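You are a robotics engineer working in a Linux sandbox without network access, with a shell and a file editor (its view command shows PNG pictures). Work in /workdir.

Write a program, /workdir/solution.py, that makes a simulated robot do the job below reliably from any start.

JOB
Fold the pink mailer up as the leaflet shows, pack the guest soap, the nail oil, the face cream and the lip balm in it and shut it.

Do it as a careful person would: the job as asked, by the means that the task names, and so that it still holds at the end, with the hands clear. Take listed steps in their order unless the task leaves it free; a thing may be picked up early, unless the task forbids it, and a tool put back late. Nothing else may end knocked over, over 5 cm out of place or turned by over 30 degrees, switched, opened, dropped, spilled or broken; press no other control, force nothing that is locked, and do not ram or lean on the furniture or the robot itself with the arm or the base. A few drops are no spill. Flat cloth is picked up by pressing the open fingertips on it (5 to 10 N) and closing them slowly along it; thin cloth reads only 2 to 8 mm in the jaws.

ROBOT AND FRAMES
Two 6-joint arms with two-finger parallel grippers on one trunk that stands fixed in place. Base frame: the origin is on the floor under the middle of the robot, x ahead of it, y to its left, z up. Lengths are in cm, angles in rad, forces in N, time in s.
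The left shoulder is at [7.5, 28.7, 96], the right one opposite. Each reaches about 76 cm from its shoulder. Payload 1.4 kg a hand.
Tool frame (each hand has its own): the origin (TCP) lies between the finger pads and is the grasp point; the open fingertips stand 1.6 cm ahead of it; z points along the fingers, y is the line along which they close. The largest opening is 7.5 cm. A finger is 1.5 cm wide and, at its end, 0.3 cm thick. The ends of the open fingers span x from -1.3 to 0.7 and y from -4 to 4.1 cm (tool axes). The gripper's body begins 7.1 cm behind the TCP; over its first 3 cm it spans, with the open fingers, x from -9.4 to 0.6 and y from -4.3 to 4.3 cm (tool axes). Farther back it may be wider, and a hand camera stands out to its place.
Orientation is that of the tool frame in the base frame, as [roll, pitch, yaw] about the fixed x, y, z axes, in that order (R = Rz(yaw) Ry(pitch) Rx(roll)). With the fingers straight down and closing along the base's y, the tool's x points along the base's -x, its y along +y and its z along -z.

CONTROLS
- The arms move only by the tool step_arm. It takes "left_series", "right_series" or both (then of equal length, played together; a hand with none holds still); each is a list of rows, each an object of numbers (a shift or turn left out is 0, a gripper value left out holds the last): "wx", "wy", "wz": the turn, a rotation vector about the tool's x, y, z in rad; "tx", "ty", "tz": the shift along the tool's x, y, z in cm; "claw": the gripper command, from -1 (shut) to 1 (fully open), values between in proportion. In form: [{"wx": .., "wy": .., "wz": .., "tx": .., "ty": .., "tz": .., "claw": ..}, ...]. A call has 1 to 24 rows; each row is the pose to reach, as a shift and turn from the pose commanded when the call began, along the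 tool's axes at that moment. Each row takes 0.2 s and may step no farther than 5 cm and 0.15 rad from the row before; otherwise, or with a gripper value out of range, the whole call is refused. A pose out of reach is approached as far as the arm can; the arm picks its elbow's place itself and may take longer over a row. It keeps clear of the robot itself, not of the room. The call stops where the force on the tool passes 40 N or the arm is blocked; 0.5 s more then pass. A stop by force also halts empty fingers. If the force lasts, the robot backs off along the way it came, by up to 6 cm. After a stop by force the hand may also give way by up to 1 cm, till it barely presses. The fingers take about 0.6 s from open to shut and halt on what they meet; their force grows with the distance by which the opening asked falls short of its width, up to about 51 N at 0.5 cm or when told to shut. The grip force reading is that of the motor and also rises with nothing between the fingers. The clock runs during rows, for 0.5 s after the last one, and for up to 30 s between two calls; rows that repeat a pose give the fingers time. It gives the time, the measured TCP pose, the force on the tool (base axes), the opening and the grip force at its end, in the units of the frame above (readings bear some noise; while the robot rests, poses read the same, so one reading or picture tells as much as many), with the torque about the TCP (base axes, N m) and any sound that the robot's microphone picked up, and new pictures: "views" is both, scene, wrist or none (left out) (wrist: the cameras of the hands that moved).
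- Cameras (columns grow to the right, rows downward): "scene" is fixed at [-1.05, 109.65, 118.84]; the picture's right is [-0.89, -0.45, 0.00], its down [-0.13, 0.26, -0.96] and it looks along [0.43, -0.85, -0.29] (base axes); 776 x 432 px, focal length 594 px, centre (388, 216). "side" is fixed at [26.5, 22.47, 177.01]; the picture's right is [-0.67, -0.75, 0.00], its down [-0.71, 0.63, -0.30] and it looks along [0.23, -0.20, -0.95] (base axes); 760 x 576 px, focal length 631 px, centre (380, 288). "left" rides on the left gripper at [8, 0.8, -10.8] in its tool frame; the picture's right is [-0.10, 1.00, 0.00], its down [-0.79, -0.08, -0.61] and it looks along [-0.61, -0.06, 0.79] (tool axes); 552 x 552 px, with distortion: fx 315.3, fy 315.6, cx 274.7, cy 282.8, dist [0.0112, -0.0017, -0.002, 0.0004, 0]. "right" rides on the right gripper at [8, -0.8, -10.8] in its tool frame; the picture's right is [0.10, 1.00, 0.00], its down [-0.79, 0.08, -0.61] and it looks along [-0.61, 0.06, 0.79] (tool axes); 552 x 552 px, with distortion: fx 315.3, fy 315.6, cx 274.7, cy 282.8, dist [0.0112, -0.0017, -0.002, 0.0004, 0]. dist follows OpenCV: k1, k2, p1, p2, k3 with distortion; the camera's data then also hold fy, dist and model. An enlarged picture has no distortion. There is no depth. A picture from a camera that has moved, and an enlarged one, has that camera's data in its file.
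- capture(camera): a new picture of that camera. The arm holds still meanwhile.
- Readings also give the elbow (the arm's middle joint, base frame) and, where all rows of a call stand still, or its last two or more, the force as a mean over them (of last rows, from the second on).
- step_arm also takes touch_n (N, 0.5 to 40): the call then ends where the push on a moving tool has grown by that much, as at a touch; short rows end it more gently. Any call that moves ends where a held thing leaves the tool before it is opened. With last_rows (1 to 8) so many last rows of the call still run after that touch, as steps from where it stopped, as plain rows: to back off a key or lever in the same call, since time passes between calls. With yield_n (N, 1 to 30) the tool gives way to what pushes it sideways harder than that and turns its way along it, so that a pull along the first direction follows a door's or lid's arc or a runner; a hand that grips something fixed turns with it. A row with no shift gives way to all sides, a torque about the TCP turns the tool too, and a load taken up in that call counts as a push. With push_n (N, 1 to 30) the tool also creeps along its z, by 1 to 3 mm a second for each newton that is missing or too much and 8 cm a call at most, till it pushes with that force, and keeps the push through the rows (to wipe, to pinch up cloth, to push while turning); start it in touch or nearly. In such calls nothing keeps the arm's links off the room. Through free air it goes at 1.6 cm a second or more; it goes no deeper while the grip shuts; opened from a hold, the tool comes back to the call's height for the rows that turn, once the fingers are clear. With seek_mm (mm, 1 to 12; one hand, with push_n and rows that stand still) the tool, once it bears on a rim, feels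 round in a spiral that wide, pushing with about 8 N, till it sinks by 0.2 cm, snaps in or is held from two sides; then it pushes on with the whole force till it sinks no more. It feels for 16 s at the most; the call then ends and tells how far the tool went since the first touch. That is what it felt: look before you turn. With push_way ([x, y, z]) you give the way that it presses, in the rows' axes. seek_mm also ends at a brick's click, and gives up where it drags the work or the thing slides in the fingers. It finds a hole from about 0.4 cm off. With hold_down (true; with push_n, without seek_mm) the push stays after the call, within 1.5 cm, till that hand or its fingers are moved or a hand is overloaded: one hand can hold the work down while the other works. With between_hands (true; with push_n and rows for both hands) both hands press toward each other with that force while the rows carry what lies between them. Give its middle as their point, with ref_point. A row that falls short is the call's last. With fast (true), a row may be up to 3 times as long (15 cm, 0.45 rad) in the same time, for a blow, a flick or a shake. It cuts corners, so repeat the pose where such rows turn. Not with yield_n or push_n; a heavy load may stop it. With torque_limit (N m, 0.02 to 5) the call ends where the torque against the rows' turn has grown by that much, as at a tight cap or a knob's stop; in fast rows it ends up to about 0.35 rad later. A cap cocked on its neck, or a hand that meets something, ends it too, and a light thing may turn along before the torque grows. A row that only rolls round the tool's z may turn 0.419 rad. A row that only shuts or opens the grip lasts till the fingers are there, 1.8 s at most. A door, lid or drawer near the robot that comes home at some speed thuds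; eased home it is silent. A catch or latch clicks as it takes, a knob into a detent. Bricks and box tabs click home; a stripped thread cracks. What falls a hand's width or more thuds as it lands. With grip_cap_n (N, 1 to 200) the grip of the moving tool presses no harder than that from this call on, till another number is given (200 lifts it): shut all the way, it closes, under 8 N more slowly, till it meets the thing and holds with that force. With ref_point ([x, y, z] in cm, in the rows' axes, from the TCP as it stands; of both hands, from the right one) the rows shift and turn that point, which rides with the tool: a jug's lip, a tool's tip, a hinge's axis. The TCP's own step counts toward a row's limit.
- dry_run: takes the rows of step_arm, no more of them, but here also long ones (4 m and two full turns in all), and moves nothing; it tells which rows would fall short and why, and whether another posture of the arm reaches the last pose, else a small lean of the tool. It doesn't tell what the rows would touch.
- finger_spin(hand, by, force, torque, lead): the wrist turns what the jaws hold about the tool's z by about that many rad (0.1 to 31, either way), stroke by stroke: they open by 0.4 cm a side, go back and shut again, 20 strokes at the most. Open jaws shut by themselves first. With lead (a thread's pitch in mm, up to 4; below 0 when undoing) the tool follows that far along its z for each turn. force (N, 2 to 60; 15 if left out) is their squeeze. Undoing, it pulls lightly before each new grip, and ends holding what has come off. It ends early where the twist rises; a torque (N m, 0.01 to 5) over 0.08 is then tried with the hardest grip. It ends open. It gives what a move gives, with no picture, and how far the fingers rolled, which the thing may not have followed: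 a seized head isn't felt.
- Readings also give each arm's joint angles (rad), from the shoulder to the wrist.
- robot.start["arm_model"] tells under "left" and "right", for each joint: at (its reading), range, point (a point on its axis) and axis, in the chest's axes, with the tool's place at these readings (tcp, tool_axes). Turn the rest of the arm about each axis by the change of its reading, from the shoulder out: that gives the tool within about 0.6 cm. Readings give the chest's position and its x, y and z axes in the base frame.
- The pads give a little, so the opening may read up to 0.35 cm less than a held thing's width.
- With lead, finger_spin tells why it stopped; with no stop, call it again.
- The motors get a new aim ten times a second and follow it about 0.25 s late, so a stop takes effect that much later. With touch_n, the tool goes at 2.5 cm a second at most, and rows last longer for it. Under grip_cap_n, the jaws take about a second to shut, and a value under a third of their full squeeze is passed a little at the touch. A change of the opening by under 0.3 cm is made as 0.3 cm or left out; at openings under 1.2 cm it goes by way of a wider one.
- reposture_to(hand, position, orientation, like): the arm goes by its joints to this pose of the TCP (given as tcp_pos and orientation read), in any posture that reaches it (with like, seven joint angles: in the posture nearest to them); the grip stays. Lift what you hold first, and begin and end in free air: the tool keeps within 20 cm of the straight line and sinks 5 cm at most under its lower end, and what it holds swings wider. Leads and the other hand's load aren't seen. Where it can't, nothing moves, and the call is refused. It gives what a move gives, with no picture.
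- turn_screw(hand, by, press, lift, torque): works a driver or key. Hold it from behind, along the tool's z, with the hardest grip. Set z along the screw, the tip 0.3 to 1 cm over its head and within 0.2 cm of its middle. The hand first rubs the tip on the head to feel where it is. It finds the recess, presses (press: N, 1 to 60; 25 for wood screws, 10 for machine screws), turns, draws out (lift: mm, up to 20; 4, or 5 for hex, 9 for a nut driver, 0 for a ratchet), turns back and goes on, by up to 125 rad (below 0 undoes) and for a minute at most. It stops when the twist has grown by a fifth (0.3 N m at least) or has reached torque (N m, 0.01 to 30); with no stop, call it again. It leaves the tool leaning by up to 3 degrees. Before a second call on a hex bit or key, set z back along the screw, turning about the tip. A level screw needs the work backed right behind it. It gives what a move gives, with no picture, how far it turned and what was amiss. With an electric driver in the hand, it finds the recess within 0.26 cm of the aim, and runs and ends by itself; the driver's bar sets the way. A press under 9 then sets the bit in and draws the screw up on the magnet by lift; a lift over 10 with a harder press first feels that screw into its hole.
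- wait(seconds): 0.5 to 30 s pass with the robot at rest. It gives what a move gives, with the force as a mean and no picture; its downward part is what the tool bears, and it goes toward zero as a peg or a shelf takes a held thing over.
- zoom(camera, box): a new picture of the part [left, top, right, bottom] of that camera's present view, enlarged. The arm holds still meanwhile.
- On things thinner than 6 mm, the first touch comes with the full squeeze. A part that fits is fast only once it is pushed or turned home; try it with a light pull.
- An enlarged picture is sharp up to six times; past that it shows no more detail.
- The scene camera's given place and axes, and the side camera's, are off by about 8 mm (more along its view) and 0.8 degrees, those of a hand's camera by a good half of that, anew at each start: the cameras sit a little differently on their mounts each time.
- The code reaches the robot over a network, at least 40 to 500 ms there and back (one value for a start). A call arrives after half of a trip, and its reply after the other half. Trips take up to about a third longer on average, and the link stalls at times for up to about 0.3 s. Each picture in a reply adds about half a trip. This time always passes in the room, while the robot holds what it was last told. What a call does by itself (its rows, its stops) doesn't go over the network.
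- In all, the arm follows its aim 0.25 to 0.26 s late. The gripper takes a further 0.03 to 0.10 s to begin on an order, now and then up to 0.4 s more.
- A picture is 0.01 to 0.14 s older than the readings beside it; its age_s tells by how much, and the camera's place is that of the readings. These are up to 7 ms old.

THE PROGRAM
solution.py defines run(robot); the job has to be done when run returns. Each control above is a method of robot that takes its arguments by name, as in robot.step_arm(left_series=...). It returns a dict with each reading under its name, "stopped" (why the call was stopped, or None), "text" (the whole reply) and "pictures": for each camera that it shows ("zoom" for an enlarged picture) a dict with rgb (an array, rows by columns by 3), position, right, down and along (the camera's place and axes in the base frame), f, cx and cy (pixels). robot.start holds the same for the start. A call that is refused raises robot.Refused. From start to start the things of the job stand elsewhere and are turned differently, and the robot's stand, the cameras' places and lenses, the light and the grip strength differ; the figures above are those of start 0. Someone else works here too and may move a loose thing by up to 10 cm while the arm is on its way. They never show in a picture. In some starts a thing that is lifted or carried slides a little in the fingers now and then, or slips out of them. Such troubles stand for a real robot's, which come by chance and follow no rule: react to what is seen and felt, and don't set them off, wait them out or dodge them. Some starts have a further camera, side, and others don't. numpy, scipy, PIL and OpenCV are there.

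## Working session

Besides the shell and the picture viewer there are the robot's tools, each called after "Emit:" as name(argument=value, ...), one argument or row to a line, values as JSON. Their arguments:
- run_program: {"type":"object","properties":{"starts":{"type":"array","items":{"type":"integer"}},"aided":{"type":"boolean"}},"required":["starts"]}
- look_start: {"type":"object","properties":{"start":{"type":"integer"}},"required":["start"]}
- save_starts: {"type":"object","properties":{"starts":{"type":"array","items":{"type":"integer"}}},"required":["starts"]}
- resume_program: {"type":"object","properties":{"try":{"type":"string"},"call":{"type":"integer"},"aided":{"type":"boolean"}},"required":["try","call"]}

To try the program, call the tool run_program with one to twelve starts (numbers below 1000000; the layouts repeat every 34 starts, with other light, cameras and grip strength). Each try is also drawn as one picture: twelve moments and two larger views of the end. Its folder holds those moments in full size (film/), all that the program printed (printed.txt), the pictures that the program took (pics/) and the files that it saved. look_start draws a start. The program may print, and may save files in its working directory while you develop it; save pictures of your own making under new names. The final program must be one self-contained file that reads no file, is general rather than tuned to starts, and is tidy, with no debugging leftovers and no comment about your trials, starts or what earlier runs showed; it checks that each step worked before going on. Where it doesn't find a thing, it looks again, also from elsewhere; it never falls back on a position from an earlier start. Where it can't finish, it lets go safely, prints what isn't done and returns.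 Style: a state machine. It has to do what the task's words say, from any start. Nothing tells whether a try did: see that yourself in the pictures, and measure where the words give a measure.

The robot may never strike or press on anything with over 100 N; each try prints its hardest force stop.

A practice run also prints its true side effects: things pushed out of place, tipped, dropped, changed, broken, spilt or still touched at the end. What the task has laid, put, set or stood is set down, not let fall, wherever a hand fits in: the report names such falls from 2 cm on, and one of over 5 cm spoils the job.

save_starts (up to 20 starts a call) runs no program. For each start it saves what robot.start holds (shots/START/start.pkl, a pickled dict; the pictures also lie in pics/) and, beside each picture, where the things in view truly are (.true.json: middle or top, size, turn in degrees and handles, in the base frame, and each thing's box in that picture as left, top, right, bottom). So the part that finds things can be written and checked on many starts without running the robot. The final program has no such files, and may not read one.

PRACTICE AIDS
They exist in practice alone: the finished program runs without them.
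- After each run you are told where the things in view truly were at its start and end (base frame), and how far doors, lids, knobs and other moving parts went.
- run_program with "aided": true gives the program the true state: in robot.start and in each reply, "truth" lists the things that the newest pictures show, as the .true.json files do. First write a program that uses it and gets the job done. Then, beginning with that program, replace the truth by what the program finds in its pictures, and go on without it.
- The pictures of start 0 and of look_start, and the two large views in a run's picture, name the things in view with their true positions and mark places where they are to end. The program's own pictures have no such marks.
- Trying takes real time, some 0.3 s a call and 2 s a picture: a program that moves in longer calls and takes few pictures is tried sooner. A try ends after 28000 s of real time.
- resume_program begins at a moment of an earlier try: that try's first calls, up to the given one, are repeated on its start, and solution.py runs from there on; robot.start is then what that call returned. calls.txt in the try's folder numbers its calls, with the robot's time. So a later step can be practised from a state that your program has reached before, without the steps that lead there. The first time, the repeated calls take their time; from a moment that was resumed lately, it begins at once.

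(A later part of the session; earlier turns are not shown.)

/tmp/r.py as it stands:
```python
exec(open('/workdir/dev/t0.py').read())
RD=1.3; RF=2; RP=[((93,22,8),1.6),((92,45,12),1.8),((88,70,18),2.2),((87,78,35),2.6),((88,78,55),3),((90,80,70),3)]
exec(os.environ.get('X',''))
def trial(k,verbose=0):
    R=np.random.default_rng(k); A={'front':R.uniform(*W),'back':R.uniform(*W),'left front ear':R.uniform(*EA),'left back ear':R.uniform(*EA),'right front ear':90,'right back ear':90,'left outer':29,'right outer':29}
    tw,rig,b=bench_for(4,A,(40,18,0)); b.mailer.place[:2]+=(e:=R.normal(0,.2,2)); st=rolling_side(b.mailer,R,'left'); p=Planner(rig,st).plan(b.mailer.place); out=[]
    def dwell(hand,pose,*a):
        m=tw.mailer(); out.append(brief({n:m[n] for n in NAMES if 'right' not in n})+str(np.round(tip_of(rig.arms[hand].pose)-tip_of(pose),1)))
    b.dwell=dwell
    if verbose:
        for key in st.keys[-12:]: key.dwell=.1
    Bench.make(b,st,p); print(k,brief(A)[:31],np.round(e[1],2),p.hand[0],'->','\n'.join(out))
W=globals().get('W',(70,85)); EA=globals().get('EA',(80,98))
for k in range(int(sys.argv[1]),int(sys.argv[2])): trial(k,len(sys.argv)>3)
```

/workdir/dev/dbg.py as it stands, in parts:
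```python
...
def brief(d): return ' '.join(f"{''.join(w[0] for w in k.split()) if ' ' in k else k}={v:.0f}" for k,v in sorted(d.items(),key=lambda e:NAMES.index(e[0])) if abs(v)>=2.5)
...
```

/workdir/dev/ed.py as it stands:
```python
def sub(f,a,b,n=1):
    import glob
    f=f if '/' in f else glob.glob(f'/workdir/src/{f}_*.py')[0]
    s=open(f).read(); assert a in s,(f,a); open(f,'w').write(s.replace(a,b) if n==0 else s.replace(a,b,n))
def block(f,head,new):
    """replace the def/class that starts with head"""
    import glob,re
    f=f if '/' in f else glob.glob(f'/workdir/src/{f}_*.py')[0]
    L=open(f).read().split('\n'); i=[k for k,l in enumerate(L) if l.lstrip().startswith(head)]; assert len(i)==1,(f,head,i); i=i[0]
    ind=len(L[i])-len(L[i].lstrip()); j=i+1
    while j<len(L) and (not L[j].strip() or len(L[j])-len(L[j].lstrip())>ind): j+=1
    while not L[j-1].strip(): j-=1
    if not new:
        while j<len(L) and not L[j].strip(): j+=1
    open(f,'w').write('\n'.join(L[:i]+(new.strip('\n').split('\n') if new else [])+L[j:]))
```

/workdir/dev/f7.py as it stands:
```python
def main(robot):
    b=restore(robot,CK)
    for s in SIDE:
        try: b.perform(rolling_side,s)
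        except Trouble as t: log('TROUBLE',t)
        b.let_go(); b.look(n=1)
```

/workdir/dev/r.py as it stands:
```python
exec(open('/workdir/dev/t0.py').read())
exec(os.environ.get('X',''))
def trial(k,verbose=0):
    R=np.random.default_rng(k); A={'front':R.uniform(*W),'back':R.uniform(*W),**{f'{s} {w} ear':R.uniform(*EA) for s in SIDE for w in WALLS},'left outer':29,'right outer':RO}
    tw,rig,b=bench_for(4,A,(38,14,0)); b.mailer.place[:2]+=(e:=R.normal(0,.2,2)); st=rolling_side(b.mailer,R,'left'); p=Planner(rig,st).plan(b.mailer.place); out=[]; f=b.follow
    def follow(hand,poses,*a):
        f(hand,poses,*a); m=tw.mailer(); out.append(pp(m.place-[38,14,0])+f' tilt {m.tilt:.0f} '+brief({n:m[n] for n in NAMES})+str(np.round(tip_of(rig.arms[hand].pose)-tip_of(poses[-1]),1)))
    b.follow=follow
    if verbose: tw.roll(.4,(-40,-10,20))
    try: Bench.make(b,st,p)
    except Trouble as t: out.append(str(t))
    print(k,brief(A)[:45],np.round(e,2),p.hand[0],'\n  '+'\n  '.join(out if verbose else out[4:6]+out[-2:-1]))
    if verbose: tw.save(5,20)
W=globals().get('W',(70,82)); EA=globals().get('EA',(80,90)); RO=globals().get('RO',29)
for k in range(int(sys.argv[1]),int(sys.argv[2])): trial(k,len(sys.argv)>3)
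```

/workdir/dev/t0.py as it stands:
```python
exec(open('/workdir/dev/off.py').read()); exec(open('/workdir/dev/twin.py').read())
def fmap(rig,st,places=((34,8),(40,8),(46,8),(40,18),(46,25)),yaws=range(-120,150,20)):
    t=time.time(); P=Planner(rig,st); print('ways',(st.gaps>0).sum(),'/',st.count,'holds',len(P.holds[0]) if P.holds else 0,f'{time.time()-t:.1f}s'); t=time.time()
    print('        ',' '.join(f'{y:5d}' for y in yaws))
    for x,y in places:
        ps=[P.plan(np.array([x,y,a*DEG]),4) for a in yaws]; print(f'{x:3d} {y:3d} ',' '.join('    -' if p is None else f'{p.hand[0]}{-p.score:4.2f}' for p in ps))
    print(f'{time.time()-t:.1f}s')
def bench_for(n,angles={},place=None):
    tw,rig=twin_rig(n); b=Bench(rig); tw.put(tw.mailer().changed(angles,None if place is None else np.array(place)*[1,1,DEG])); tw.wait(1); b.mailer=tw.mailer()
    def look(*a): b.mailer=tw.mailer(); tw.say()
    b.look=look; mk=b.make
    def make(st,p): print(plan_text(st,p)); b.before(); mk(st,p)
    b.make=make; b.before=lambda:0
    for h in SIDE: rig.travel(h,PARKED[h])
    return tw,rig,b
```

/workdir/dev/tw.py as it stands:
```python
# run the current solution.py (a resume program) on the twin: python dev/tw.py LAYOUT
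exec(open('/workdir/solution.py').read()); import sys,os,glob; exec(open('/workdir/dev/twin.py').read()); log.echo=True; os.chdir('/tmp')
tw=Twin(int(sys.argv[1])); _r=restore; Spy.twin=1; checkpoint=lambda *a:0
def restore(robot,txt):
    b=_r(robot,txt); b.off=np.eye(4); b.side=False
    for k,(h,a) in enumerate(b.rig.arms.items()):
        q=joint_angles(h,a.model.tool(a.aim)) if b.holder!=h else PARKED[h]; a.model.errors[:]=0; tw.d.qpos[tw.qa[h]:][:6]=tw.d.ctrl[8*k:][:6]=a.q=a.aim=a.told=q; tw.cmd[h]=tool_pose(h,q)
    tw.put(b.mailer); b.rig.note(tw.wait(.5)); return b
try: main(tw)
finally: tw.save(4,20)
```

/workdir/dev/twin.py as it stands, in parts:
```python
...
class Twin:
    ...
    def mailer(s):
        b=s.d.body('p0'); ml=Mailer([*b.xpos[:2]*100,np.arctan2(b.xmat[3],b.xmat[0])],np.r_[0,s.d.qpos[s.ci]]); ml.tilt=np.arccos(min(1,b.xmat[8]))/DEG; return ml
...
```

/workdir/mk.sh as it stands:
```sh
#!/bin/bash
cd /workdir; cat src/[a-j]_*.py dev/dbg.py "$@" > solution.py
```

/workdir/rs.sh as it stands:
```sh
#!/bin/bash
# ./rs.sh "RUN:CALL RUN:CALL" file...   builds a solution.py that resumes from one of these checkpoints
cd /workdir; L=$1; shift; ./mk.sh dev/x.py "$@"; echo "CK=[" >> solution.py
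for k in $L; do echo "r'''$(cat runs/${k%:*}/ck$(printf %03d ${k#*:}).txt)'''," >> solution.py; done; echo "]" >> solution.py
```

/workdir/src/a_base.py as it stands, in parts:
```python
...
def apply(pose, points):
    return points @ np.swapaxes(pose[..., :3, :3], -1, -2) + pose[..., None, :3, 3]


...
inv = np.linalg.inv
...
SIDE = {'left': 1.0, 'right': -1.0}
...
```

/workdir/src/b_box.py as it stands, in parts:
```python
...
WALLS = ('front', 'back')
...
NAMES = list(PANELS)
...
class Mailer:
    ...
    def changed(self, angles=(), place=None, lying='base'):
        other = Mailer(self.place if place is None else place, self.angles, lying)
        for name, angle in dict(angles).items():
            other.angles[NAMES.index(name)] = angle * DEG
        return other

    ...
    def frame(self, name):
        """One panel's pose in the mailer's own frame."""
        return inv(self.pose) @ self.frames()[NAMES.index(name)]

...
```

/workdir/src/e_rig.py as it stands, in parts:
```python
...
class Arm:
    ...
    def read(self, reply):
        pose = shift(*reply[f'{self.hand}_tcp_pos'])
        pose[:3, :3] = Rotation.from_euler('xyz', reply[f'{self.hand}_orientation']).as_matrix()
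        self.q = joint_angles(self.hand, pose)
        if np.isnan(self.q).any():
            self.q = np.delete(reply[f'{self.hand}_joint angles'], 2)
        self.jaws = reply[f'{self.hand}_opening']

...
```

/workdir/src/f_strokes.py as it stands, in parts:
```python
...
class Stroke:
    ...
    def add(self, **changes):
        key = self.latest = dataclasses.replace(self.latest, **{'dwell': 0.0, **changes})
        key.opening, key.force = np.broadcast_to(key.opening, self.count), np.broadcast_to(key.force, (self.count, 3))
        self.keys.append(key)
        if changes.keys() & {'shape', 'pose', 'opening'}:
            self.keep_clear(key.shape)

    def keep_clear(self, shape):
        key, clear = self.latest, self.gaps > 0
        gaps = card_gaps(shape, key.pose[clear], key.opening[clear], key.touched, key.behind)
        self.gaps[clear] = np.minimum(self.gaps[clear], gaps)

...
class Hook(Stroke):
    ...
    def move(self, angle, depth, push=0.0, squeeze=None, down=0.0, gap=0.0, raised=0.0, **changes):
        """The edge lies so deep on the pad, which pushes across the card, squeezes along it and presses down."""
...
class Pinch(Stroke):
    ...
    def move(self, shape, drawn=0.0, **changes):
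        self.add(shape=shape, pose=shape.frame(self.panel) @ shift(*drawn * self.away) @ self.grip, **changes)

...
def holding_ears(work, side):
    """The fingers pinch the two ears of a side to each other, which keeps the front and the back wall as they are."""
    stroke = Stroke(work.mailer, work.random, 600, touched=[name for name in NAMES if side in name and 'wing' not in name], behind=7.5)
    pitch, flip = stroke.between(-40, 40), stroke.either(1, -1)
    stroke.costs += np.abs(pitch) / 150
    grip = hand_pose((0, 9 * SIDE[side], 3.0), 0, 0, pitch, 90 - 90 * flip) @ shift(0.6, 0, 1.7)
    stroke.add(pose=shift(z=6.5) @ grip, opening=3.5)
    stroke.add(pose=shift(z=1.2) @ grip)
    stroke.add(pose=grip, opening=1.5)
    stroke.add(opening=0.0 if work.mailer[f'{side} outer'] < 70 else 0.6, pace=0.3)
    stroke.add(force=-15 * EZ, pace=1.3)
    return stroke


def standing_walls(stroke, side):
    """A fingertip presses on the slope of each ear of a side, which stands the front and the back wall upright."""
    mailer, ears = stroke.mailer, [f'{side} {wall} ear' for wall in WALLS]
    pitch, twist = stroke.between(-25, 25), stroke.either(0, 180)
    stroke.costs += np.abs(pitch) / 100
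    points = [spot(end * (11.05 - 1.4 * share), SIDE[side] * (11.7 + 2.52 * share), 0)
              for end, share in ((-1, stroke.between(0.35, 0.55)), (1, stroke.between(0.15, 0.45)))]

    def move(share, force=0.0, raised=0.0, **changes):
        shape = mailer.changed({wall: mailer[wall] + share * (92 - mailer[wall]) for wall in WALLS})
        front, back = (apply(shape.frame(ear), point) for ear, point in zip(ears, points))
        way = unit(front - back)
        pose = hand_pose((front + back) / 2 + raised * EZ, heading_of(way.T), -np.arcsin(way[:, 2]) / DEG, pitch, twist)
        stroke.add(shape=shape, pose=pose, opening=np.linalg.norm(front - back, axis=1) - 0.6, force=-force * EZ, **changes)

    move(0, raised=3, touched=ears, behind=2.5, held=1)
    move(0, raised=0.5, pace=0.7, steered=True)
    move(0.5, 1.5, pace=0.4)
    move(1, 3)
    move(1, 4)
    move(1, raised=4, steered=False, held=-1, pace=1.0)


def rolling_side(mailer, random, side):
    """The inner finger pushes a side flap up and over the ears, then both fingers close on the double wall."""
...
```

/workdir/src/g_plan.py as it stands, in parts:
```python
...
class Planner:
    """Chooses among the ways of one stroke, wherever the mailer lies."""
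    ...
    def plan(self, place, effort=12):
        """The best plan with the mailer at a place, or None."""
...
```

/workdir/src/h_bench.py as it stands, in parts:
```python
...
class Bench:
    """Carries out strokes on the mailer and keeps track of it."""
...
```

View /workdir/pics/sheet.png

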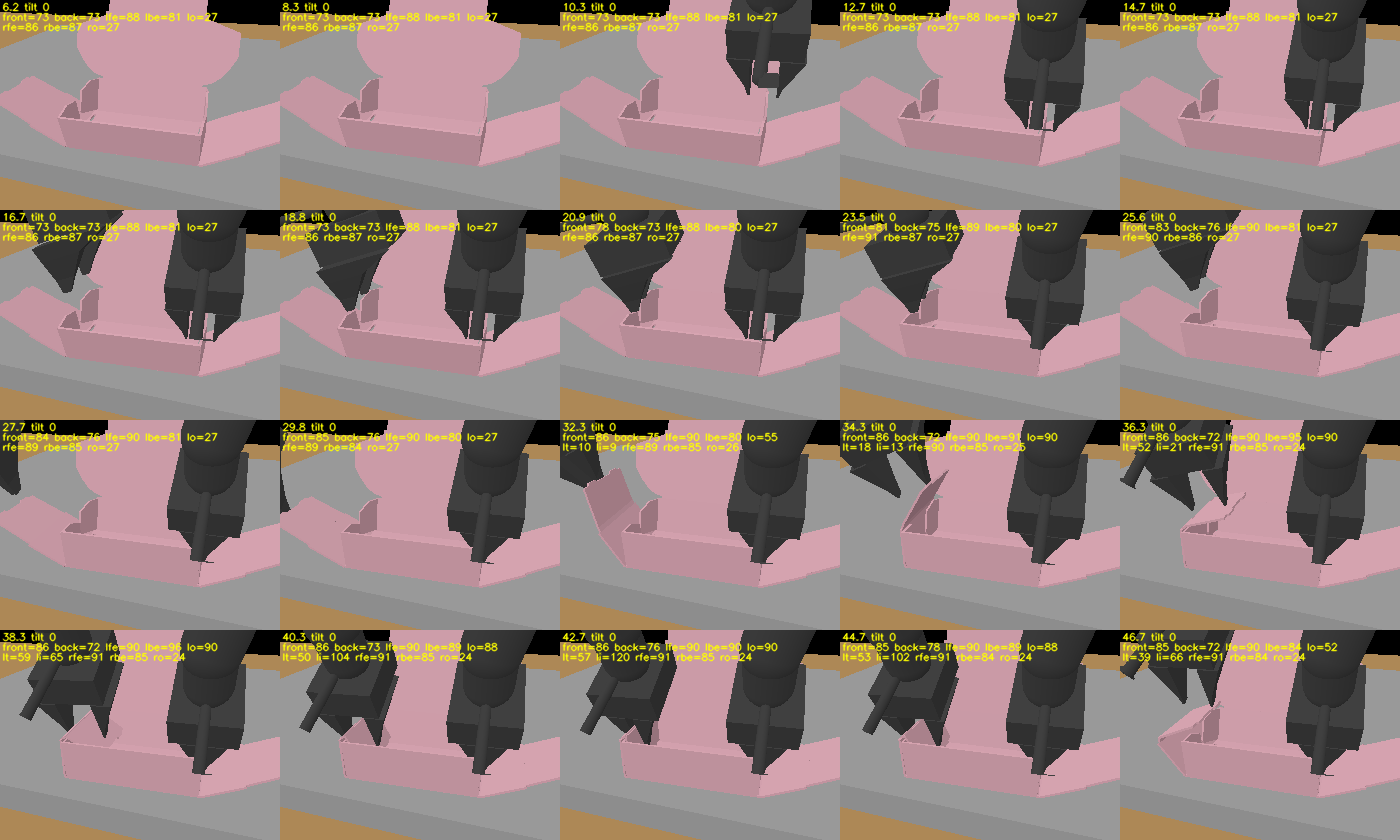

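```bash
cd /workdir && python - <<'E'
exec(open('/workdir/dev/ed.py').read())
sub('f','''    move(0.5, 1.5, pace=0.4)
    move(1, 3)
    move(1, 4)
''','''    move(0, 0.5, steered=False)
    move(0, FF, pace=0.5)
    move(0.5, FF, pace=0.4)
    move(1, FF, dwell=0.1)
''')
E
./mk.sh; sed -i 's/out\[4:6\]/out[2:5]/' dev/r.py; X="FF=6" timeout 280 python dev/r.py 0 4 | cut -c1-170 & X="FF=8" timeout 280 python dev/r.py 4 8 | cut -c1-170; wait
```

```text
4 front=81 back=76 lfe=90 lbe=81 lo=29 rfe=86 r [-0.12  0.03] l 
  (-0.00 -0.00 0.0) tilt 0 front=89 back=83 lfe=86 lbe=75 lo=27 rfe=86 rbe=84 ro=27[ 0.1  0.6 -0.2]
  (0.01 0.01 0.1) tilt 0 front=90 back=84 lfe=87 lbe=75 lo=27 rfe=90 rbe=88 ro=27[-0.3 -0.  -0.2]
  (-0.36 0.03 1.6) tilt 0 front=92 back=72 lfe=90 lbe=91 lo=90 lt=19 li=13 rfe=88 rbe=86 ro=27[ 0.3 -0.1  0.2]
  (-0.36 -0.00 1.4) tilt 0 front=92 back=76 lfe=90 lbe=90 lo=90 lt=57 li=120 rfe=89 rbe=86 ro=21[ 0.3 -0.   0.2]
5 front=80 back=80 lfe=85 lbe=83 lo=29 rfe=81 r [-0.11 -0.16] l 
  (-0.00 -0.00 0.0) tilt 0 front=88 back=81 lfe=80 lbe=80 lo=27 rfe=80 rbe=84 ro=27[-0.   0.5 -0. ]
  (0.00 -0.01 0.1) tilt 0 front=89 back=83 lfe=81 lbe=80 lo=26 rfe=90 rbe=90 ro=27[-0.3  0.2 -0.1]
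  (-0.29 -0.08 0.9) tilt 1 front=92 back=83 lfe=90 lbe=90 lo=90 lt=20 li=13 rfe=89 rbe=88 ro=27[ 0.2 -0.2  0.2]
  (-0.39 -0.15 1.3) tilt 0 front=92 back=82 lfe=90 lbe=90 lo=89 lt=77 li=103 rfe=89 rbe=87 ro=23[-0.   0.1 -0. ]
6 front=76 back=74 lfe=84 lbe=84 lo=29 rfe=90 r [0.2  0.27] l 
  (0.01 -0.00 0.0) tilt 0 front=84 back=80 lfe=81 lbe=81 lo=27 rfe=90 rbe=86 ro=27[-0.5  0.5 -0.1]
  (-0.04 0.05 -0.4) tilt 0 front=87 back=81 lfe=83 lbe=82 lo=27 rfe=90 rbe=90 ro=27[-0.3 -0.2 -0.3]
  (-0.10 0.03 -0.3) tilt 0 front=89 back=84 lfe=90 lbe=90 lo=90 lt=18 li=13 rfe=90 rbe=90 ro=27[ 0.  -0.3  0.2]
  (-0.16 0.01 -0.0) tilt 0 front=90 back=86 lfe=90 lbe=90 lo=89 lt=79 li=102 rfe=90 rbe=90 ro=23[ 0.  -0.2  0.2]
7 front=78 back=81 lfe=88 lbe=82 lo=29 rfe=83 r [0.01 0.27] l 
  (-0.00 -0.00 0.0) tilt 0 front=88 back=81 lfe=84 lbe=78 lo=27 rfe=83 rbe=89 ro=27[-0.1  0.5 -0.2]
  (-0.04 0.10 -0.3) tilt 0 front=90 back=83 lfe=85 lbe=78 lo=27 rfe=90 rbe=90 ro=27[-0.3 -0.2 -0.3]
  (-0.09 0.08 -0.3) tilt 0 front=92 back=86 lfe=90 lbe=90 lo=90 lt=19 li=13 rfe=90 rbe=90 ro=27[ 0.1 -0.3  0.2]
  (-0.13 0.07 -0.1) tilt 0 front=92 back=87 lfe=90 lbe=90 lo=89 lt=76 li=104 rfe=90 rbe=90 ro=26[-0.  -0.1  0.1]
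0 front=78 back=73 lfe=80 lbe=80 lo=29 rfe=88 r [0.26 0.19] l 
  (0.00 -0.00 0.0) tilt 0 front=84 back=83 lfe=81 lbe=79 lo=27 rfe=88 rbe=89 ro=27[-0.4  0.3 -0.1]
  (-0.04 0.04 -0.3) tilt 0 front=85 back=84 lfe=83 lbe=80 lo=27 rfe=90 rbe=90 ro=27[-0.4 -0.2 -0.3]
  (-0.11 0.02 -0.2) tilt 0 front=87 back=87 lfe=90 lbe=90 lo=90 lt=19 li=13 rfe=90 rbe=90 ro=27[ 0.1 -0.2  0.2]
  (-0.20 0.00 0.2) tilt 0 front=89 back=89 lfe=90 lbe=90 lo=89 lt=80 li=101 rfe=90 rbe=90 ro=24[-0.  -0.1  0.2]
1 front=76 back=81 lfe=81 lbe=89 lo=29 rfe=83 r [-0.11  0.12] l 
  (-0.00 -0.00 0.0) tilt 0 front=87 back=80 lfe=77 lbe=89 lo=23 rfe=83 rbe=84 ro=27[ 0.1  0.4 -0.1]
  (-0.00 0.05 0.0) tilt 0 front=89 back=81 lfe=79 lbe=91 lo=20 rfe=90 rbe=83 ro=27[-0.2 -0.1 -0.3]
  (-0.08 -0.15 -0.7) tilt 0 front=92 back=79 lfe=90 lbe=91 lo=90 lt=17 li=13 rfe=91 rbe=80 ro=27[ 0.3 -0.3  0.3]
  (-0.15 -0.16 -0.5) tilt 0 front=92 back=81 lfe=90 lbe=90 lo=89 lt=77 li=104 rfe=91 rbe=80 ro=24[-0.1 -0.2 -0. ]
2 front=73 back=74 lfe=88 lbe=81 lo=29 rfe=86 r [-0.07  0.15] l 
  (-0.00 -0.00 0.0) tilt 0 front=84 back=78 lfe=86 lbe=76 lo=27 rfe=86 rbe=87 ro=27[ 0.1  0.4 -0. ]
  (-0.08 0.02 -0.5) tilt 0 front=86 back=80 lfe=86 lbe=76 lo=27 rfe=90 rbe=87 ro=27[-0.3 -0.1 -0.4]
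  (-0.26 0.01 0.0) tilt 0 front=90 back=79 lfe=90 lbe=90 lo=90 lt=19 li=13 rfe=89 rbe=84 ro=26[ 0.1 -0.2  0.2]
  (-0.27 -0.00 0.0) tilt 0 front=90 back=80 lfe=90 lbe=90 lo=90 lt=73 li=108 rfe=91 rbe=85 ro=23[-0.  -0.1  0. ]
3 front=71 back=73 lfe=88 lbe=86 lo=29 rfe=81 r [-0.4  -0.05] l 
  (-0.00 -0.00 0.0) tilt 0 front=83 back=75 lfe=88 lbe=85 lo=27 rfe=81 rbe=84 ro=27[0.1 0.3 0.1]
  (-0.03 -0.00 0.1) tilt 0 front=85 back=76 lfe=88 lbe=86 lo=27 rfe=90 rbe=84 ro=27[-0.2  0.  -0.3]
  (-0.53 -0.03 1.2) tilt 0 front=91 back=71 lfe=90 lbe=91 lo=90 lt=19 li=13 rfe=89 rbe=84 ro=22[ 0.3 -0.1  0.1]
  (-0.47 -0.02 0.6) tilt 0 front=90 back=75 lfe=90 lbe=90 lo=90 lt=56 li=120 rfe=90 rbe=84 ro=22[ 0.4 -0.   0.4]
```

```bash
cd /workdir && python - <<'E'
exec(open('/workdir/dev/ed.py').read())
sub('f','''    stroke.add(pose=grip, opening=1.5)
''','''    stroke.keep_clear(work.mailer.changed({wall: 92 for wall in WALLS}))
    stroke.add(pose=grip, opening=1.5)
''')
E
./mk.sh; sed -i "s/p.hand\[0\],/plan_text(st,p),/" dev/r.py;  X="FF=5" timeout 280 python dev/r.py 0 4 | cut -c1-190 & X="FF=7" timeout 280 python dev/r.py 4 8 | cut -c1-190; wait
```

```text
4 front=81 back=76 lfe=90 lbe=81 lo=29 rfe=86 r [-0.12  0.03]    plan left -1.06 [0.7,9.3,6.3] up[-1,4,9] cam[0,9,-4] hold [0.6,-9.0,1.7] up[-6,0,8] cam[-8,0,-6] 0.0 
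  (0.00 -0.00 0.0) tilt 0 front=88 back=82 lfe=87 lbe=76 lo=27 rfe=86 rbe=84 ro=27[ 0.   0.5 -0.2]
  (0.02 0.01 0.2) tilt 0 front=89 back=83 lfe=88 lbe=77 lo=27 rfe=90 rbe=87 ro=27[-0.3 -0.  -0.2]
  (-0.26 -0.00 1.0) tilt 0 front=92 back=78 lfe=90 lbe=90 lo=90 lt=19 li=13 rfe=89 rbe=86 ro=27[ 0.3 -0.2  0.3]
  (-0.30 -0.07 1.0) tilt 0 front=92 back=80 lfe=90 lbe=90 lo=89 lt=72 li=108 rfe=89 rbe=86 ro=22[ 0. -0. -0.]
5 front=80 back=80 lfe=85 lbe=83 lo=29 rfe=81 r [-0.11 -0.16]    plan left -1.04 [0.1,9.4,6.3] up[0,4,9] cam[0,9,-4] hold [0.6,-9.0,1.7] up[-6,0,8] cam[-8,0,-6] 0.0 
  (-0.00 -0.00 0.0) tilt 0 front=87 back=81 lfe=81 lbe=81 lo=27 rfe=80 rbe=84 ro=27[-0.   0.4 -0. ]
  (0.00 -0.01 0.1) tilt 0 front=88 back=81 lfe=82 lbe=81 lo=27 rfe=90 rbe=88 ro=27[-0.3  0.2 -0.2]
  (-0.28 -0.14 0.6) tilt 1 front=92 back=81 lfe=90 lbe=90 lo=90 lt=20 li=13 rfe=89 rbe=86 ro=27[ 0.1 -0.2  0.2]
  (-0.35 -0.18 0.8) tilt 0 front=92 back=81 lfe=90 lbe=90 lo=89 lt=77 li=104 rfe=90 rbe=86 ro=22[-0.   0.1  0. ]
6 front=76 back=74 lfe=84 lbe=84 lo=29 rfe=90 r [0.2  0.27]    plan left -1.11 [0.3,9.4,6.4] up[0,4,9] cam[0,9,-4] hold [0.6,-9.0,1.7] up[-6,0,8] cam[-8,0,-6] 0.0 
  (0.00 -0.00 0.0) tilt 0 front=83 back=79 lfe=82 lbe=82 lo=27 rfe=90 rbe=86 ro=27[-0.5  0.4 -0.1]
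  (-0.05 0.06 -0.4) tilt 0 front=86 back=81 lfe=85 lbe=84 lo=27 rfe=90 rbe=90 ro=27[-0.3 -0.2 -0.3]
  (-0.10 0.04 -0.3) tilt 0 front=87 back=82 lfe=90 lbe=90 lo=90 lt=18 li=13 rfe=90 rbe=90 ro=27[ 0.1 -0.3  0.2]
  (-0.15 0.03 0.0) tilt 0 front=88 back=83 lfe=90 lbe=90 lo=89 lt=77 li=103 rfe=90 rbe=90 ro=25[-0.  -0.1  0.2]
7 front=78 back=81 lfe=88 lbe=82 lo=29 rfe=83 r [0.01 0.27]    plan left -0.95 [0.3,9.3,6.4] up[0,4,9] cam[0,9,-4] hold [0.6,-9.0,1.7] up[-6,0,8] cam[-8,0,-6] 0.0 
  (-0.00 -0.00 0.0) tilt 0 front=87 back=81 lfe=85 lbe=79 lo=27 rfe=83 rbe=89 ro=27[-0.1  0.4 -0.2]
  (-0.05 0.12 -0.3) tilt 0 front=89 back=82 lfe=87 lbe=79 lo=27 rfe=90 rbe=90 ro=27[-0.3 -0.1 -0.3]
  (-0.15 0.10 -0.2) tilt 0 front=91 back=84 lfe=90 lbe=90 lo=90 lt=19 li=13 rfe=90 rbe=90 ro=27[ 0.1 -0.3  0.2]
  (-0.22 0.07 0.2) tilt 0 front=92 back=85 lfe=90 lbe=90 lo=89 lt=78 li=102 rfe=90 rbe=90 ro=26[-0.  -0.1  0.2]
0 front=78 back=73 lfe=80 lbe=80 lo=29 rfe=88 r [0.26 0.19]    plan left -1.11 [0.3,9.6,6.5] up[0,4,9] cam[0,9,-4] hold [0.6,-9.0,1.7] up[-6,0,8] cam[-8,0,-6] 0.0 
  (0.01 -0.00 0.0) tilt 0 front=82 back=82 lfe=81 lbe=79 lo=27 rfe=88 rbe=89 ro=27[-0.4  0.2 -0.1]
  (-0.05 0.04 -0.4) tilt 0 front=83 back=82 lfe=83 lbe=80 lo=27 rfe=90 rbe=90 ro=27[-0.4 -0.2 -0.2]
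  (-0.09 0.03 -0.3) tilt 0 front=84 back=83 lfe=90 lbe=90 lo=90 lt=19 li=13 rfe=90 rbe=90 ro=27[ 0.1 -0.2  0.2]
  (-0.18 0.01 0.1) tilt 0 front=87 back=85 lfe=90 lbe=90 lo=89 lt=79 li=101 rfe=90 rbe=90 ro=27[-0.  -0.1  0.2]
1 front=76 back=81 lfe=81 lbe=89 lo=29 rfe=83 r [-0.11  0.12]    plan left -1.08 [-0.1,9.3,6.3] up[1,4,9] cam[1,9,-4] hold [0.6,-9.0,1.7] up[-6,0,8] cam[-8,0,-6] 0.0 
  (-0.00 -0.00 0.0) tilt 0 front=87 back=80 lfe=77 lbe=89 lo=26 rfe=83 rbe=84 ro=27[ 0.1  0.3 -0.1]
  (0.04 0.06 0.3) tilt 0 front=88 back=82 lfe=79 lbe=91 lo=25 rfe=90 rbe=86 ro=27[-0.2 -0.1 -0.2]
  (-0.05 -0.02 0.2) tilt 0 front=91 back=81 lfe=90 lbe=91 lo=90 lt=18 li=13 rfe=90 rbe=83 ro=27[ 0.3 -0.2  0.3]
  (-0.22 -0.02 0.9) tilt 0 front=92 back=81 lfe=90 lbe=89 lo=89 lt=77 li=103 rfe=89 rbe=82 ro=21[-0.1 -0.   0. ]
2 front=73 back=74 lfe=88 lbe=81 lo=29 rfe=86 r [-0.07  0.15]    plan left -1.11 [0.5,9.3,6.6] up[0,3,9] cam[0,9,-3] hold [0.6,-9.0,1.7] up[-6,0,8] cam[-8,0,-6] 0.0 
  (-0.00 -0.00 0.0) tilt 0 front=83 back=77 lfe=87 lbe=77 lo=27 rfe=86 rbe=87 ro=27[0.1 0.3 0. ]
  (-0.03 0.07 -0.3) tilt 0 front=84 back=78 lfe=88 lbe=77 lo=27 rfe=90 rbe=88 ro=27[-0.4 -0.  -0.3]
  (-0.25 0.01 0.0) tilt 1 front=89 back=76 lfe=90 lbe=91 lo=90 lt=19 li=13 rfe=90 rbe=87 ro=27[ 0.1 -0.2  0.2]
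  (-0.28 -0.01 0.1) tilt 0 front=89 back=78 lfe=90 lbe=90 lo=90 lt=62 li=118 rfe=91 rbe=88 ro=23[ 0.1 -0.1  0.1]
3 front=71 back=73 lfe=88 lbe=86 lo=29 rfe=81 r [-0.4  -0.05]    plan left -0.94 [0.3,9.2,6.6] up[0,4,9] cam[0,9,-4] hold [0.6,-9.0,1.7] up[-6,0,8] cam[-8,0,-6] 0.0 
  (-0.00 -0.00 0.0) tilt 0 front=82 back=74 lfe=88 lbe=86 lo=27 rfe=81 rbe=84 ro=27[0.2 0.3 0.2]
  (-0.02 -0.00 0.0) tilt 0 front=84 back=75 lfe=89 lbe=86 lo=27 rfe=90 rbe=84 ro=27[-0.2  0.  -0.3]
  (-0.51 -0.06 0.9) tilt 0 front=90 back=70 lfe=90 lbe=91 lo=90 lt=19 li=13 rfe=89 rbe=84 ro=23[ 0.2 -0.1  0.1]
  (-0.47 -0.06 0.4) tilt 0 front=90 back=75 lfe=90 lbe=90 lo=90 lt=55 li=120 rfe=90 rbe=84 ro=22[ 0.4 -0.1  0.4]
```

```bash
cd /workdir && cat >> dev/twin.py <<'E'
def contacts(s):
    out={}; f=np.zeros(6); P=inv(s.mailer().pose)
    def nm(g):
        b=s.m.geom_bodyid[g]; n=s.m.body(b).name
        return NAMES[int(n[1:])] if n[:1]=='p' and n[1:].isdigit() else n or (s.m.joint(s.m.body_jntadr[b]).name if s.m.body_jntadr[b]>=0 else 'hand')
    for i in range(s.d.ncon):
        c=s.d.contact[i]; mujoco.mj_contactForce(s.m,s.d,i,f); F=P[:3,:3]@c.frame.reshape(3,3).T@f[:3]; o=out.setdefault((nm(c.geom1),nm(c.geom2)),[0,0,1e-9]); o[0]+=F; o[1]+=f[0]*apply(P,c.pos[None]*100)[0]; o[2]+=f[0]
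    return '\n'.join(f'      {k} F{np.round(o[0],1)} at{np.round(o[1]/o[2],1)}' for k,o in out.items() if o[2]>.2)
Twin.contacts=contacts
E
sed -i "s/tip_of(poses\[-1\]),1)))/tip_of(poses[-1]),1))+('\\\\n'+tw.contacts() if len(out) in globals().get('CC',()) else ''))/" dev/r.py; X="FF=5;CC=[2,4]" timeout 280 python dev/r.py 3 4 | cut -c1-190
```

```text
3 front=71 back=73 lfe=88 lbe=86 lo=29 rfe=81 r [-0.4  -0.05]    plan left -0.94 [0.3,9.2,6.6] up[0,4,9] cam[0,9,-4] hold [0.6,-9.0,1.7] up[-6,0,8] cam[-8,0,-6] 0.0 
  (-0.00 -0.00 0.0) tilt 0 front=82 back=74 lfe=88 lbe=86 lo=27 rfe=81 rbe=84 ro=27[0.2 0.3 0.2]
      ('world', 'base') F[-0.2  0.7  6.8] at[ 0.5  8.2 -0. ]
      ('world', 'guest soap') F[ 0.  -0.   0.3] at[  5.9 -44.7   0.6]
      ('world', 'nail oil') F[0.  0.  0.3] at[ 13.5 -34.    0.6]
      ('face cream', 'world') F[ 0.  -0.  -0.3] at[  3.7 -36.2   0.6]
      ('lip balm', 'world') F[-0.   0.  -0.3] at[ 15.7 -42.4   0.6]
      ('leftf1', 'left back ear') F[ 1.5 -0.4 -3.2] at[1.9 9.6 5.4]
      ('leftf-1', 'left front ear') F[-1.3 -0.3 -3.1] at[-1.8  9.3  5.1]
  (-0.02 -0.00 0.0) tilt 0 front=84 back=75 lfe=89 lbe=86 lo=27 rfe=90 rbe=84 ro=27[-0.2  0.  -0.3]
  (-0.51 -0.06 0.9) tilt 0 front=90 back=70 lfe=90 lbe=91 lo=90 lt=19 li=13 rfe=89 rbe=84 ro=23[ 0.2 -0.1  0.1]
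      ('world', 'base') F[3.6 2.2 9.2] at[-1.5 -9.3 -0. ]
      ('world', 'guest soap') F[0.  0.  0.3] at[  5.7 -44.7   0.6]
      ('world', 'nail oil') F[ 0.  -0.   0.3] at[ 13.5 -34.2   0.6]
      ('face cream', 'world') F[-0.   0.  -0.3] at[  3.6 -36.2   0.6]
      ('lip balm', 'world') F[-0.   0.  -0.3] at[ 15.5 -42.6   0.6]
      ('leftf-1', 'left inner') F[-0.2 -1.4 -0.9] at[-0.8  6.9 10.4]
      ('rightf1', 'right front ear') F[ -1.3 -50.5  -1.3] at[-1.8 -8.9  3.4]
      ('rightf-1', 'right front ear') F[-1.8 50.8 -0.9] at[-1.8 -9.2  3.3]
      ('right outer', 'rightf-1') F[0.4 1.1 5.6] at[-0.2 -9.5  0.4]
      ('left outer', 'left front ear') F[ 0.1 -1.  -0. ] at[-5.7  9.1  5.9]
      ('left top', 'left back ear') F[-0.  -0.3 -0.1] at[4.9 9.  6.3]
  (-0.47 -0.06 0.4) tilt 0 front=90 back=75 lfe=90 lbe=90 lo=90 lt=55 li=120 rfe=90 rbe=84 ro=22[ 0.4 -0.1  0.4]
```

```bash
cd /workdir && cat > /tmp/c.py <<'E'
exec(open('/workdir/dev/t0.py').read()); FF=5
R=np.random.default_rng(3); A={'front':72,'back':73,**{f'{s} {w} ear':86 for s in SIDE for w in WALLS},'left outer':29,'right outer':29}
tw,rig,b=bench_for(4,A,(38,14,0)); st=rolling_side(b.mailer,R,'left'); p=Planner(rig,st).plan(b.mailer.place); st.keys=st.keys[:6]
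print([round(k.opening[p.way],2) for k in st.keys])
for k in st.keys[2:]: k.dwell=.1
f=b.follow
def follow(hand,poses,*a):
    f(hand,poses,*a); m=tw.mailer(); print(brief({n:m[n] for n in WALLS}),rig.arms[hand].jaws,*[l for l in tw.contacts().split('\n') if 'world' not in l])
b.follow=follow; Bench.make(b,st,p)
E
timeout 200 python /tmp/c.py; sed -n 12,16p dev/twin.py | cut -c1-400; sed -n 40,46p dev/twin.py | cut -c1-500
```

```text
[np.float64(6.77), np.float64(6.77), np.float64(6.77), np.float64(6.77), np.float64(4.86), np.float64(3.14)]
front=72 back=72 3.500000000000007
front=71 back=72 6.76831923240129
front=71 back=72 6.7678612577231405       ('leftf-1', 'left front ear') F[-0.1 -0.2 -1. ] at[-3.6  9.4  5.9]
front=72 back=72 6.762739103854738       ('leftf-1', 'left front ear') F[-1.1 -0.4 -4.4] at[-3.5  9.5  5.8]
front=77 back=72 4.853430356677156       ('leftf1', 'left back ear') F[ 0.8 -0.3 -2.8] at[2.9 9.5 5.7]       ('leftf-1', 'left front ear') F[-0.7 -0.3 -2.6] at[-2.6  9.6  5.5]
front=81 back=75 3.1216091641855774       ('leftf1', 'left back ear') F[ 1.9 -0.5 -3.9] at[2.  9.5 5.4]       ('leftf-1', 'left front ear') F[-1.3 -0.3 -2.9] at[-1.7  9.6  5.1]
            asset+=f'<mesh name="f{sg}{k}" vertex="{_v([(x,sg*y,TIP-d) for d,x0,t in (prof[a],prof[b]) for x in (x0,.6) for y in (0,t)])}"/>'
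    arms='';act='';eq=''
    for h,s in SIDE.items():
        J=lambda j,ax,ref=0: f'<joint name="{h}{j}" axis="{ax}" ref="{ref}" damping="{KD[j]}" armature=".02" frictionloss="{DB[j]*KP[j]}" solimpfriction=".999 .999 .001" solreffriction=".004 1"/>'
        G=lambda a,m=.3,c='.25 .25 .25': f'<geom {a} mass="{m}" rgba="{c} 1" contype="{2 if s>0 else 4}" conaffinity="{5 if s>0 else 3}" friction="{PAR["mu_f"]} .005 .0001" priority="2"/>'
    for n,c in (('guest soap','.55 .8 .62'),('nail oil','.5 .62 .9'),('face cream','.85 .85 .85'),('lip balm','.55 .4 .1')):
        t=T[n]; s=np.array(t['size'])/2; C.append(t['centre'])
        items+=f'<body name="{n}" pos="{_v(t["centre"])}" euler="0 0 {t["yaw"]*DEG}"><freejoint/><geom condim="4" mass=".03" rgba="{c} 1" '+(f'type="box" size="{_v(s)}"' if s[0]!=s[1] else f'type="cylinder" size="{_v(s[1:])}"')+'/></body>'
    C=np.mean(C,0); a=-np.arctan(edge[1])
    return f'''<mujoco><compiler angle="radian"/><option timestep=".002" integrator="implicitfast" cone="elliptic" impratio="5"/><default><geom solref=".004 1" solimp=".98 .999 .0005"/></default><asset>{asset}</asset><worldbody>
<geom type="box" pos="{_v([edge[0]+38*np.cos(a),38*np.sin(a),72])}" euler="0 0 {a}" size=".38 .66 .02" rgba=".62 .62 .62 1" friction="{PAR['mu_t']} .005 .0001" priority="1"/>
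<geom type="box" pos="{_v([C[0],C[1],74.3])}" euler="0 0 {t['yaw']*DEG}" size=".085 .1 .003" rgba=".8 .66 .45 1"/><geom type="plane" size="5 5 1" rgba=".7 .55 .35 1"/>{arms}{box}{items}</worldbody><actuator>{act}</actuator><equality>{eq}</equality></mujoco>'''
```

```bash
cd /workdir && sed -i 's/impratio="5"/impratio="100"/' dev/twin.py; X="FF=5" timeout 280 python dev/r.py 0 4 | cut -c1-150 | grep -v plan & X="FF=7" timeout 280 python dev/r.py 4 8 | cut -c1-150 | grep -v plan; wait
```

```text
  (0.00 -0.00 0.0) tilt 0 front=82 back=82 lfe=80 lbe=78 lo=27 rfe=88 rbe=89 ro=27[-0.4  0.2 -0. ]
  (-0.05 0.04 -0.3) tilt 0 front=83 back=82 lfe=81 lbe=78 lo=27 rfe=90 rbe=90 ro=27[-0.4 -0.2 -0.2]
  (-0.05 0.04 -0.3) tilt 0 front=83 back=82 lfe=90 lbe=90 lo=90 lt=19 li=13 rfe=90 rbe=90 ro=27[ 0.2 -0.3  0.2]
  (0.10 0.19 0.1) tilt 0 front=80 back=71 lfe=83 lbe=83 lo=48 lt=47 li=24 rfe=89 rbe=89 ro=27[0.  0.1 0.2]
  (0.00 -0.00 0.0) tilt 0 front=87 back=80 lfe=76 lbe=89 lo=24 rfe=83 rbe=84 ro=27[ 0.1  0.3 -0.1]
  (0.05 0.06 0.3) tilt 0 front=87 back=81 lfe=77 lbe=90 lo=23 rfe=89 rbe=85 ro=27[-0.2 -0.2 -0.1]
  (0.05 0.06 0.3) tilt 0 front=88 back=82 lfe=77 lbe=90 lo=22 lt=23 rfe=90 rbe=86 ro=27[-0.4 -0.6 -0.2]
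  (0.04 0.06 0.3) tilt 0 front=88 back=82 lfe=86 lbe=87 lo=23 lt=23 rfe=89 rbe=85 ro=27[-0.   0.1 -0. ]
  (0.00 -0.00 0.0) tilt 0 front=83 back=77 lfe=85 lbe=77 lo=27 rfe=86 rbe=87 ro=27[0.1 0.3 0.1]
  (-0.03 0.05 -0.3) tilt 0 front=84 back=77 lfe=85 lbe=76 lo=27 rfe=90 rbe=85 ro=27[-0.3 -0.1 -0.2]
  (-0.04 0.05 -0.2) tilt 0 front=84 back=77 lfe=90 lbe=90 lo=90 lt=19 li=13 rfe=90 rbe=85 ro=27[ 0.2 -0.3  0.2]
  (-0.11 0.09 0.2) tilt 0 front=84 back=77 lfe=89 lbe=90 lo=89 lt=69 li=109 rfe=90 rbe=85 ro=27[ 0.1 -0.   0.2]
  (-0.00 -0.00 0.0) tilt 0 front=82 back=73 lfe=86 lbe=85 lo=27 rfe=81 rbe=84 ro=27[0.2 0.3 0.2]
  (-0.00 -0.00 -0.0) tilt 0 front=82 back=74 lfe=86 lbe=85 lo=27 rfe=90 rbe=84 ro=27[-0.2  0.1 -0.2]
  (-0.10 0.04 0.5) tilt 1 front=84 back=70 lfe=90 lbe=91 lo=90 lt=20 li=13 rfe=90 rbe=84 ro=27[ 0.3 -0.1  0.2]
  (-0.06 0.01 0.2) tilt 0 front=84 back=70 lfe=89 lbe=90 lo=89 lt=49 li=120 rfe=90 rbe=84 ro=27[ 0.7 -0.1  0.8]
  (0.00 -0.00 0.0) tilt 0 front=88 back=82 lfe=84 lbe=76 lo=27 rfe=86 rbe=84 ro=27[ 0.1  0.5 -0.1]
  (-0.00 0.00 -0.0) tilt 0 front=89 back=82 lfe=82 lbe=74 lo=26 rfe=90 rbe=83 ro=27[-0.3 -0.  -0.2]
  (-0.12 0.06 0.7) tilt 1 front=91 back=71 lfe=90 lbe=91 lo=90 lt=22 li=13 rfe=90 rbe=82 ro=27[ 0.5 -0.5  0.5]
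  (-0.60 0.38 4.4) tilt 0 front=84 back=70 lfe=90 lbe=84 lo=48 lt=41 li=30 rfe=85 rbe=82 ro=26[0.  0.1 0.2]
  (-0.00 -0.00 0.0) tilt 0 front=87 back=80 lfe=78 lbe=80 lo=27 rfe=80 rbe=84 ro=27[0.  0.4 0. ]
  (0.01 -0.01 0.1) tilt 0 front=87 back=80 lfe=78 lbe=80 lo=26 rfe=90 rbe=87 ro=27[-0.3  0.2 -0.1]
  (-0.01 -0.01 0.2) tilt 0 front=87 back=81 lfe=80 lbe=80 lo=30 lt=79 li=13 rfe=90 rbe=87 ro=27[ 0.2  0.2 -0. ]
  (-0.06 0.01 0.5) tilt 0 front=88 back=81 lfe=96 lbe=96 lo=8 lt=108 li=65 rfe=90 rbe=87 ro=27[-0.1 -0.  -0. ]
  (0.00 -0.00 0.0) tilt 0 front=83 back=78 lfe=80 lbe=80 lo=27 rfe=90 rbe=86 ro=27[-0.5  0.4  0. ]
  (-0.01 0.01 -0.1) tilt 0 front=84 back=79 lfe=78 lbe=78 lo=27 rfe=89 rbe=89 ro=27[-0.3 -0.3 -0.2]
  (-0.01 0.01 -0.1) tilt 0 front=84 back=80 lfe=90 lbe=90 lo=90 lt=18 li=13 rfe=90 rbe=90 ro=27[ 0.1 -0.3  0.3]
  (0.08 0.23 0.2) tilt 0 front=79 back=73 lfe=87 lbe=87 lo=48 lt=45 li=27 rfe=90 rbe=89 ro=27[0.  0.1 0.2]
  (0.00 0.00 0.0) tilt 0 front=87 back=80 lfe=82 lbe=78 lo=27 rfe=83 rbe=89 ro=27[-0.1  0.5 -0.2]
  (-0.03 0.10 -0.2) tilt 0 front=88 back=81 lfe=82 lbe=77 lo=27 rfe=90 rbe=90 ro=27[-0.3 -0.2 -0.2]
  (-0.04 0.11 -0.2) tilt 0 front=89 back=81 lfe=90 lbe=90 lo=90 lt=19 li=13 rfe=90 rbe=90 ro=27[ 0.2 -0.3  0.2]
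  (-0.06 0.11 -0.1) tilt 0 front=89 back=82 lfe=90 lbe=90 lo=89 lt=77 li=103 rfe=90 rbe=90 ro=27[-0.  -0.1  0.1]
```

```bash
cd /workdir && cat >> /tmp/c.py <<'E'
E
python - <<'E'
s=open('/tmp/c.py').read().replace("b.follow=follow;","""
tk=tw.tick; n=[0]
def tick():
    tk(); j=tw.d.qpos[tw.qa['left']+6:][:2].sum()*100
    if 5.6<j<6.7 and b.holder:
        n[0]+=1; m=tw.mailer(); c=[l.strip() for l in tw.contacts().split('\\n') if 'world' not in l]
        if n[0]%2 and c: print(round(j,2),round(m['front'],1),round(m['back'],1),*c)
tw.tick=tick;""")
open('/tmp/c2.py','w').write(s)
E
timeout 200 python /tmp/c2.py | head -20
```

```text
[np.float64(6.77), np.float64(6.77), np.float64(6.77), np.float64(6.77), np.float64(4.86), np.float64(3.14)]
6.5 72.2 71.8 ('leftf-1', 'left front ear') F[-2.4 -0.6 -6.8] at[-3.4  9.6  5.8]
6.28 72.9 71.8 ('leftf-1', 'left front ear') F[-1.5 -0.4 -5.1] at[-3.4  9.6  5.8]
6.29 73.3 71.8 ('leftf-1', 'left front ear') F[-1.1 -0.4 -4.2] at[-3.3  9.6  5.8]
6.29 73.8 71.8 ('leftf-1', 'left front ear') F[-1.1 -0.4 -4.2] at[-3.3  9.6  5.7]
6.28 74.1 71.7 ('leftf1', 'left back ear') F[ 0.5 -0.2 -1.2] at[3.6 9.4 5.9] ('leftf-1', 'left front ear') F[-1.  -0.2 -3.7] at[-3.3  9.6  5.7]
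6.02 74.5 71.7 ('leftf1', 'left back ear') F[-0.2 -0.2 -3. ] at[3.5 9.4 5.8] ('leftf-1', 'left front ear') F[-2.3 -0.5 -6.5] at[-3.1  9.6  5.7]
5.8 75.3 72.3 ('leftf1', 'left back ear') F[ 0.5 -0.1 -1.2] at[3.4 9.4 5.8] ('leftf-1', 'left front ear') F[-0.8 -0.4 -3.1] at[-3.   9.6  5.6]
5.81 75.4 72.1 ('leftf1', 'left back ear') F[ 0.5 -0.1 -1.2] at[3.4 9.4 5.8] ('leftf-1', 'left front ear') F[-0.9 -0.4 -3.4] at[-3.   9.6  5.6]
5.81 75.5 72.0 ('leftf1', 'left back ear') F[ 0.5 -0.1 -1.2] at[3.4 9.4 5.8] ('leftf-1', 'left front ear') F[-0.9 -0.4 -3.4] at[-3.   9.6  5.6]
5.81 75.7 71.9 ('leftf1', 'left back ear') F[ 0.6 -0.1 -1.3] at[3.4 9.4 5.8] ('leftf-1', 'left front ear') F[-0.9 -0.4 -3.4] at[-3.   9.6  5.6]
```

```bash
cd /workdir && sed -i 's/impratio="100"/impratio="10"/' dev/twin.py; sed -i 's/\bFF\b/6/' src/f_strokes.py; ./rs.sh "037_start18:284" dev/f7.py; timeout 500 python dev/tw.py 18 2>&1 | cut -c1-170 | head -20
```

```text
      5 r (34.88 24.17 -8.5) front=74 back=61 lfe=85 lbe=81 lo=25 lw=14 rfe=84 rbe=85 ro=26 err [-0.1  0.2 -0.1] F [-0.1 -0.6  0.7] jaw 0.27
      7 r (40.53 15.42 -6.8) front=74 back=54 lfe=85 lbe=80 lo=24 lw=14 rfe=84 rbe=85 ro=25 err [-0.   0.2  0. ] F [-0.  -0.6  0.5] jaw 0.28
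      9 r (40.55 15.44 -7.2) front=74 back=54 lfe=85 lbe=80 lo=24 lw=14 rfe=84 rbe=85 ro=25 err [-0.1  0.1 -0. ] F [ 0.1 -0.3  0.3] jaw 3.5
      11 r (40.55 15.44 -7.2) front=74 back=54 lfe=85 lbe=80 lo=24 lw=14 rfe=84 rbe=85 ro=25 err [0.  0.  0.1] F [ 0.1  0.2 -0.3] jaw 3.5
23s  true (40.55 15.44 -7.2) front=74 back=54 lfe=85 lbe=80 lo=24 lw=14 rfe=84 rbe=85 ro=25 | est  
     fit (0.00 0.01 -0.0) 
   plan left -1.10 [1.2,9.5,6.7] up[-1,4,9] cam[0,9,-4] hold [0.6,-9.0,1.7] up[-6,0,8] cam[-8,0,-6] 0.0 call 16
      19 r (40.55 15.44 -7.2) front=74 back=54 lfe=84 lbe=80 lo=24 lw=14 rfe=84 rbe=84 ro=25 err [-0.  -0.  -0.1] F [-0.1 -0.1  0.1] jaw 3.5
      22 l (40.55 15.44 -7.2) front=74 back=54 lfe=84 lbe=80 lo=24 lw=14 rfe=84 rbe=84 ro=25 err [ 0.  -0.1  0.1] F [ 0.  -0.  -0.1] jaw 7.5
      24 l (40.55 15.43 -7.1) front=79 back=82 lfe=86 lbe=72 lo=24 lw=14 rfe=84 rbe=84 ro=25 err [0.1 0.6 0. ] F [ 0.  -1.3 -5.9] jaw 2.84
      26 r (40.54 15.42 -7.1) front=80 back=83 lfe=86 lbe=73 lo=24 lw=14 rfe=90 rbe=90 ro=25 err [-0.  -0.  -0.2] F [ -0.3  -0.2 -14.2] jaw 0.28
      29 l (40.54 15.39 -7.4) front=81 back=84 lfe=90 lbe=90 lo=90 lt=20 li=14 lw=13 rfe=90 rbe=90 ro=25 err [ 0.1 -0.3  0.1] F [-0.3 -0.7 -0.7] jaw 5.0
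      31 l (40.53 15.39 -7.3) front=81 back=85 lfe=90 lbe=90 lo=90 lt=43 li=15 lw=13 rfe=90 rbe=90 ro=25 err [ 0.2 -0.3  0.2] F [-0.1 -0.5 -1.7] jaw 5.0
      33 l (40.51 15.39 -7.3) front=82 back=85 lfe=90 lbe=90 lo=90 lt=72 li=15 lw=13 rfe=90 rbe=90 ro=25 err [ 0.2 -0.2  0.2] F [-0.1  0.2 -2.3] jaw 5.0
      35 l (40.50 15.39 -7.2) front=82 back=85 lfe=90 lbe=90 lo=90 lt=88 li=28 lw=13 rfe=90 rbe=90 ro=25 err [ 0.2 -0.   0.2] F [ 0.2  0.8 -2.6] jaw 5.0
      37 l (40.49 15.39 -7.2) front=82 back=85 lfe=89 lbe=90 lo=89 lt=91 li=53 lw=13 rfe=90 rbe=90 ro=25 err [0.2 0.3 0.2] F [ 0.4  1.  -2.7] jaw 5.0
      39 l (40.48 15.39 -7.2) front=82 back=85 lfe=89 lbe=89 lo=89 lt=91 li=70 lw=13 rfe=90 rbe=90 ro=25 err [0.2 0.6 0.2] F [ 0.6  1.3 -2.5] jaw 5.01
      41 l (40.48 15.39 -7.1) front=83 back=85 lfe=89 lbe=89 lo=89 lt=90 li=76 lw=13 rfe=90 rbe=90 ro=25 err [0.2 0.4 0.3] F [ 0.9  1.6 -2.6] jaw 2.81
      43 l (40.49 15.38 -7.2) front=83 back=86 lfe=89 lbe=90 lo=89 lt=77 li=103 lw=13 rfe=90 rbe=90 ro=25 err [ 0.  -0.   0.2] F [ 0.8  0.2 -1.8] jaw 0.98
      46 l (40.47 15.37 -7.3) front=83 back=86 lfe=89 lbe=90 lo=89 lt=78 li=101 lw=13 rfe=90 rbe=90 ro=25 err [ 0.  -0.1 -0.1] F [-0.2  0.2  0.4] jaw 4.0
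```

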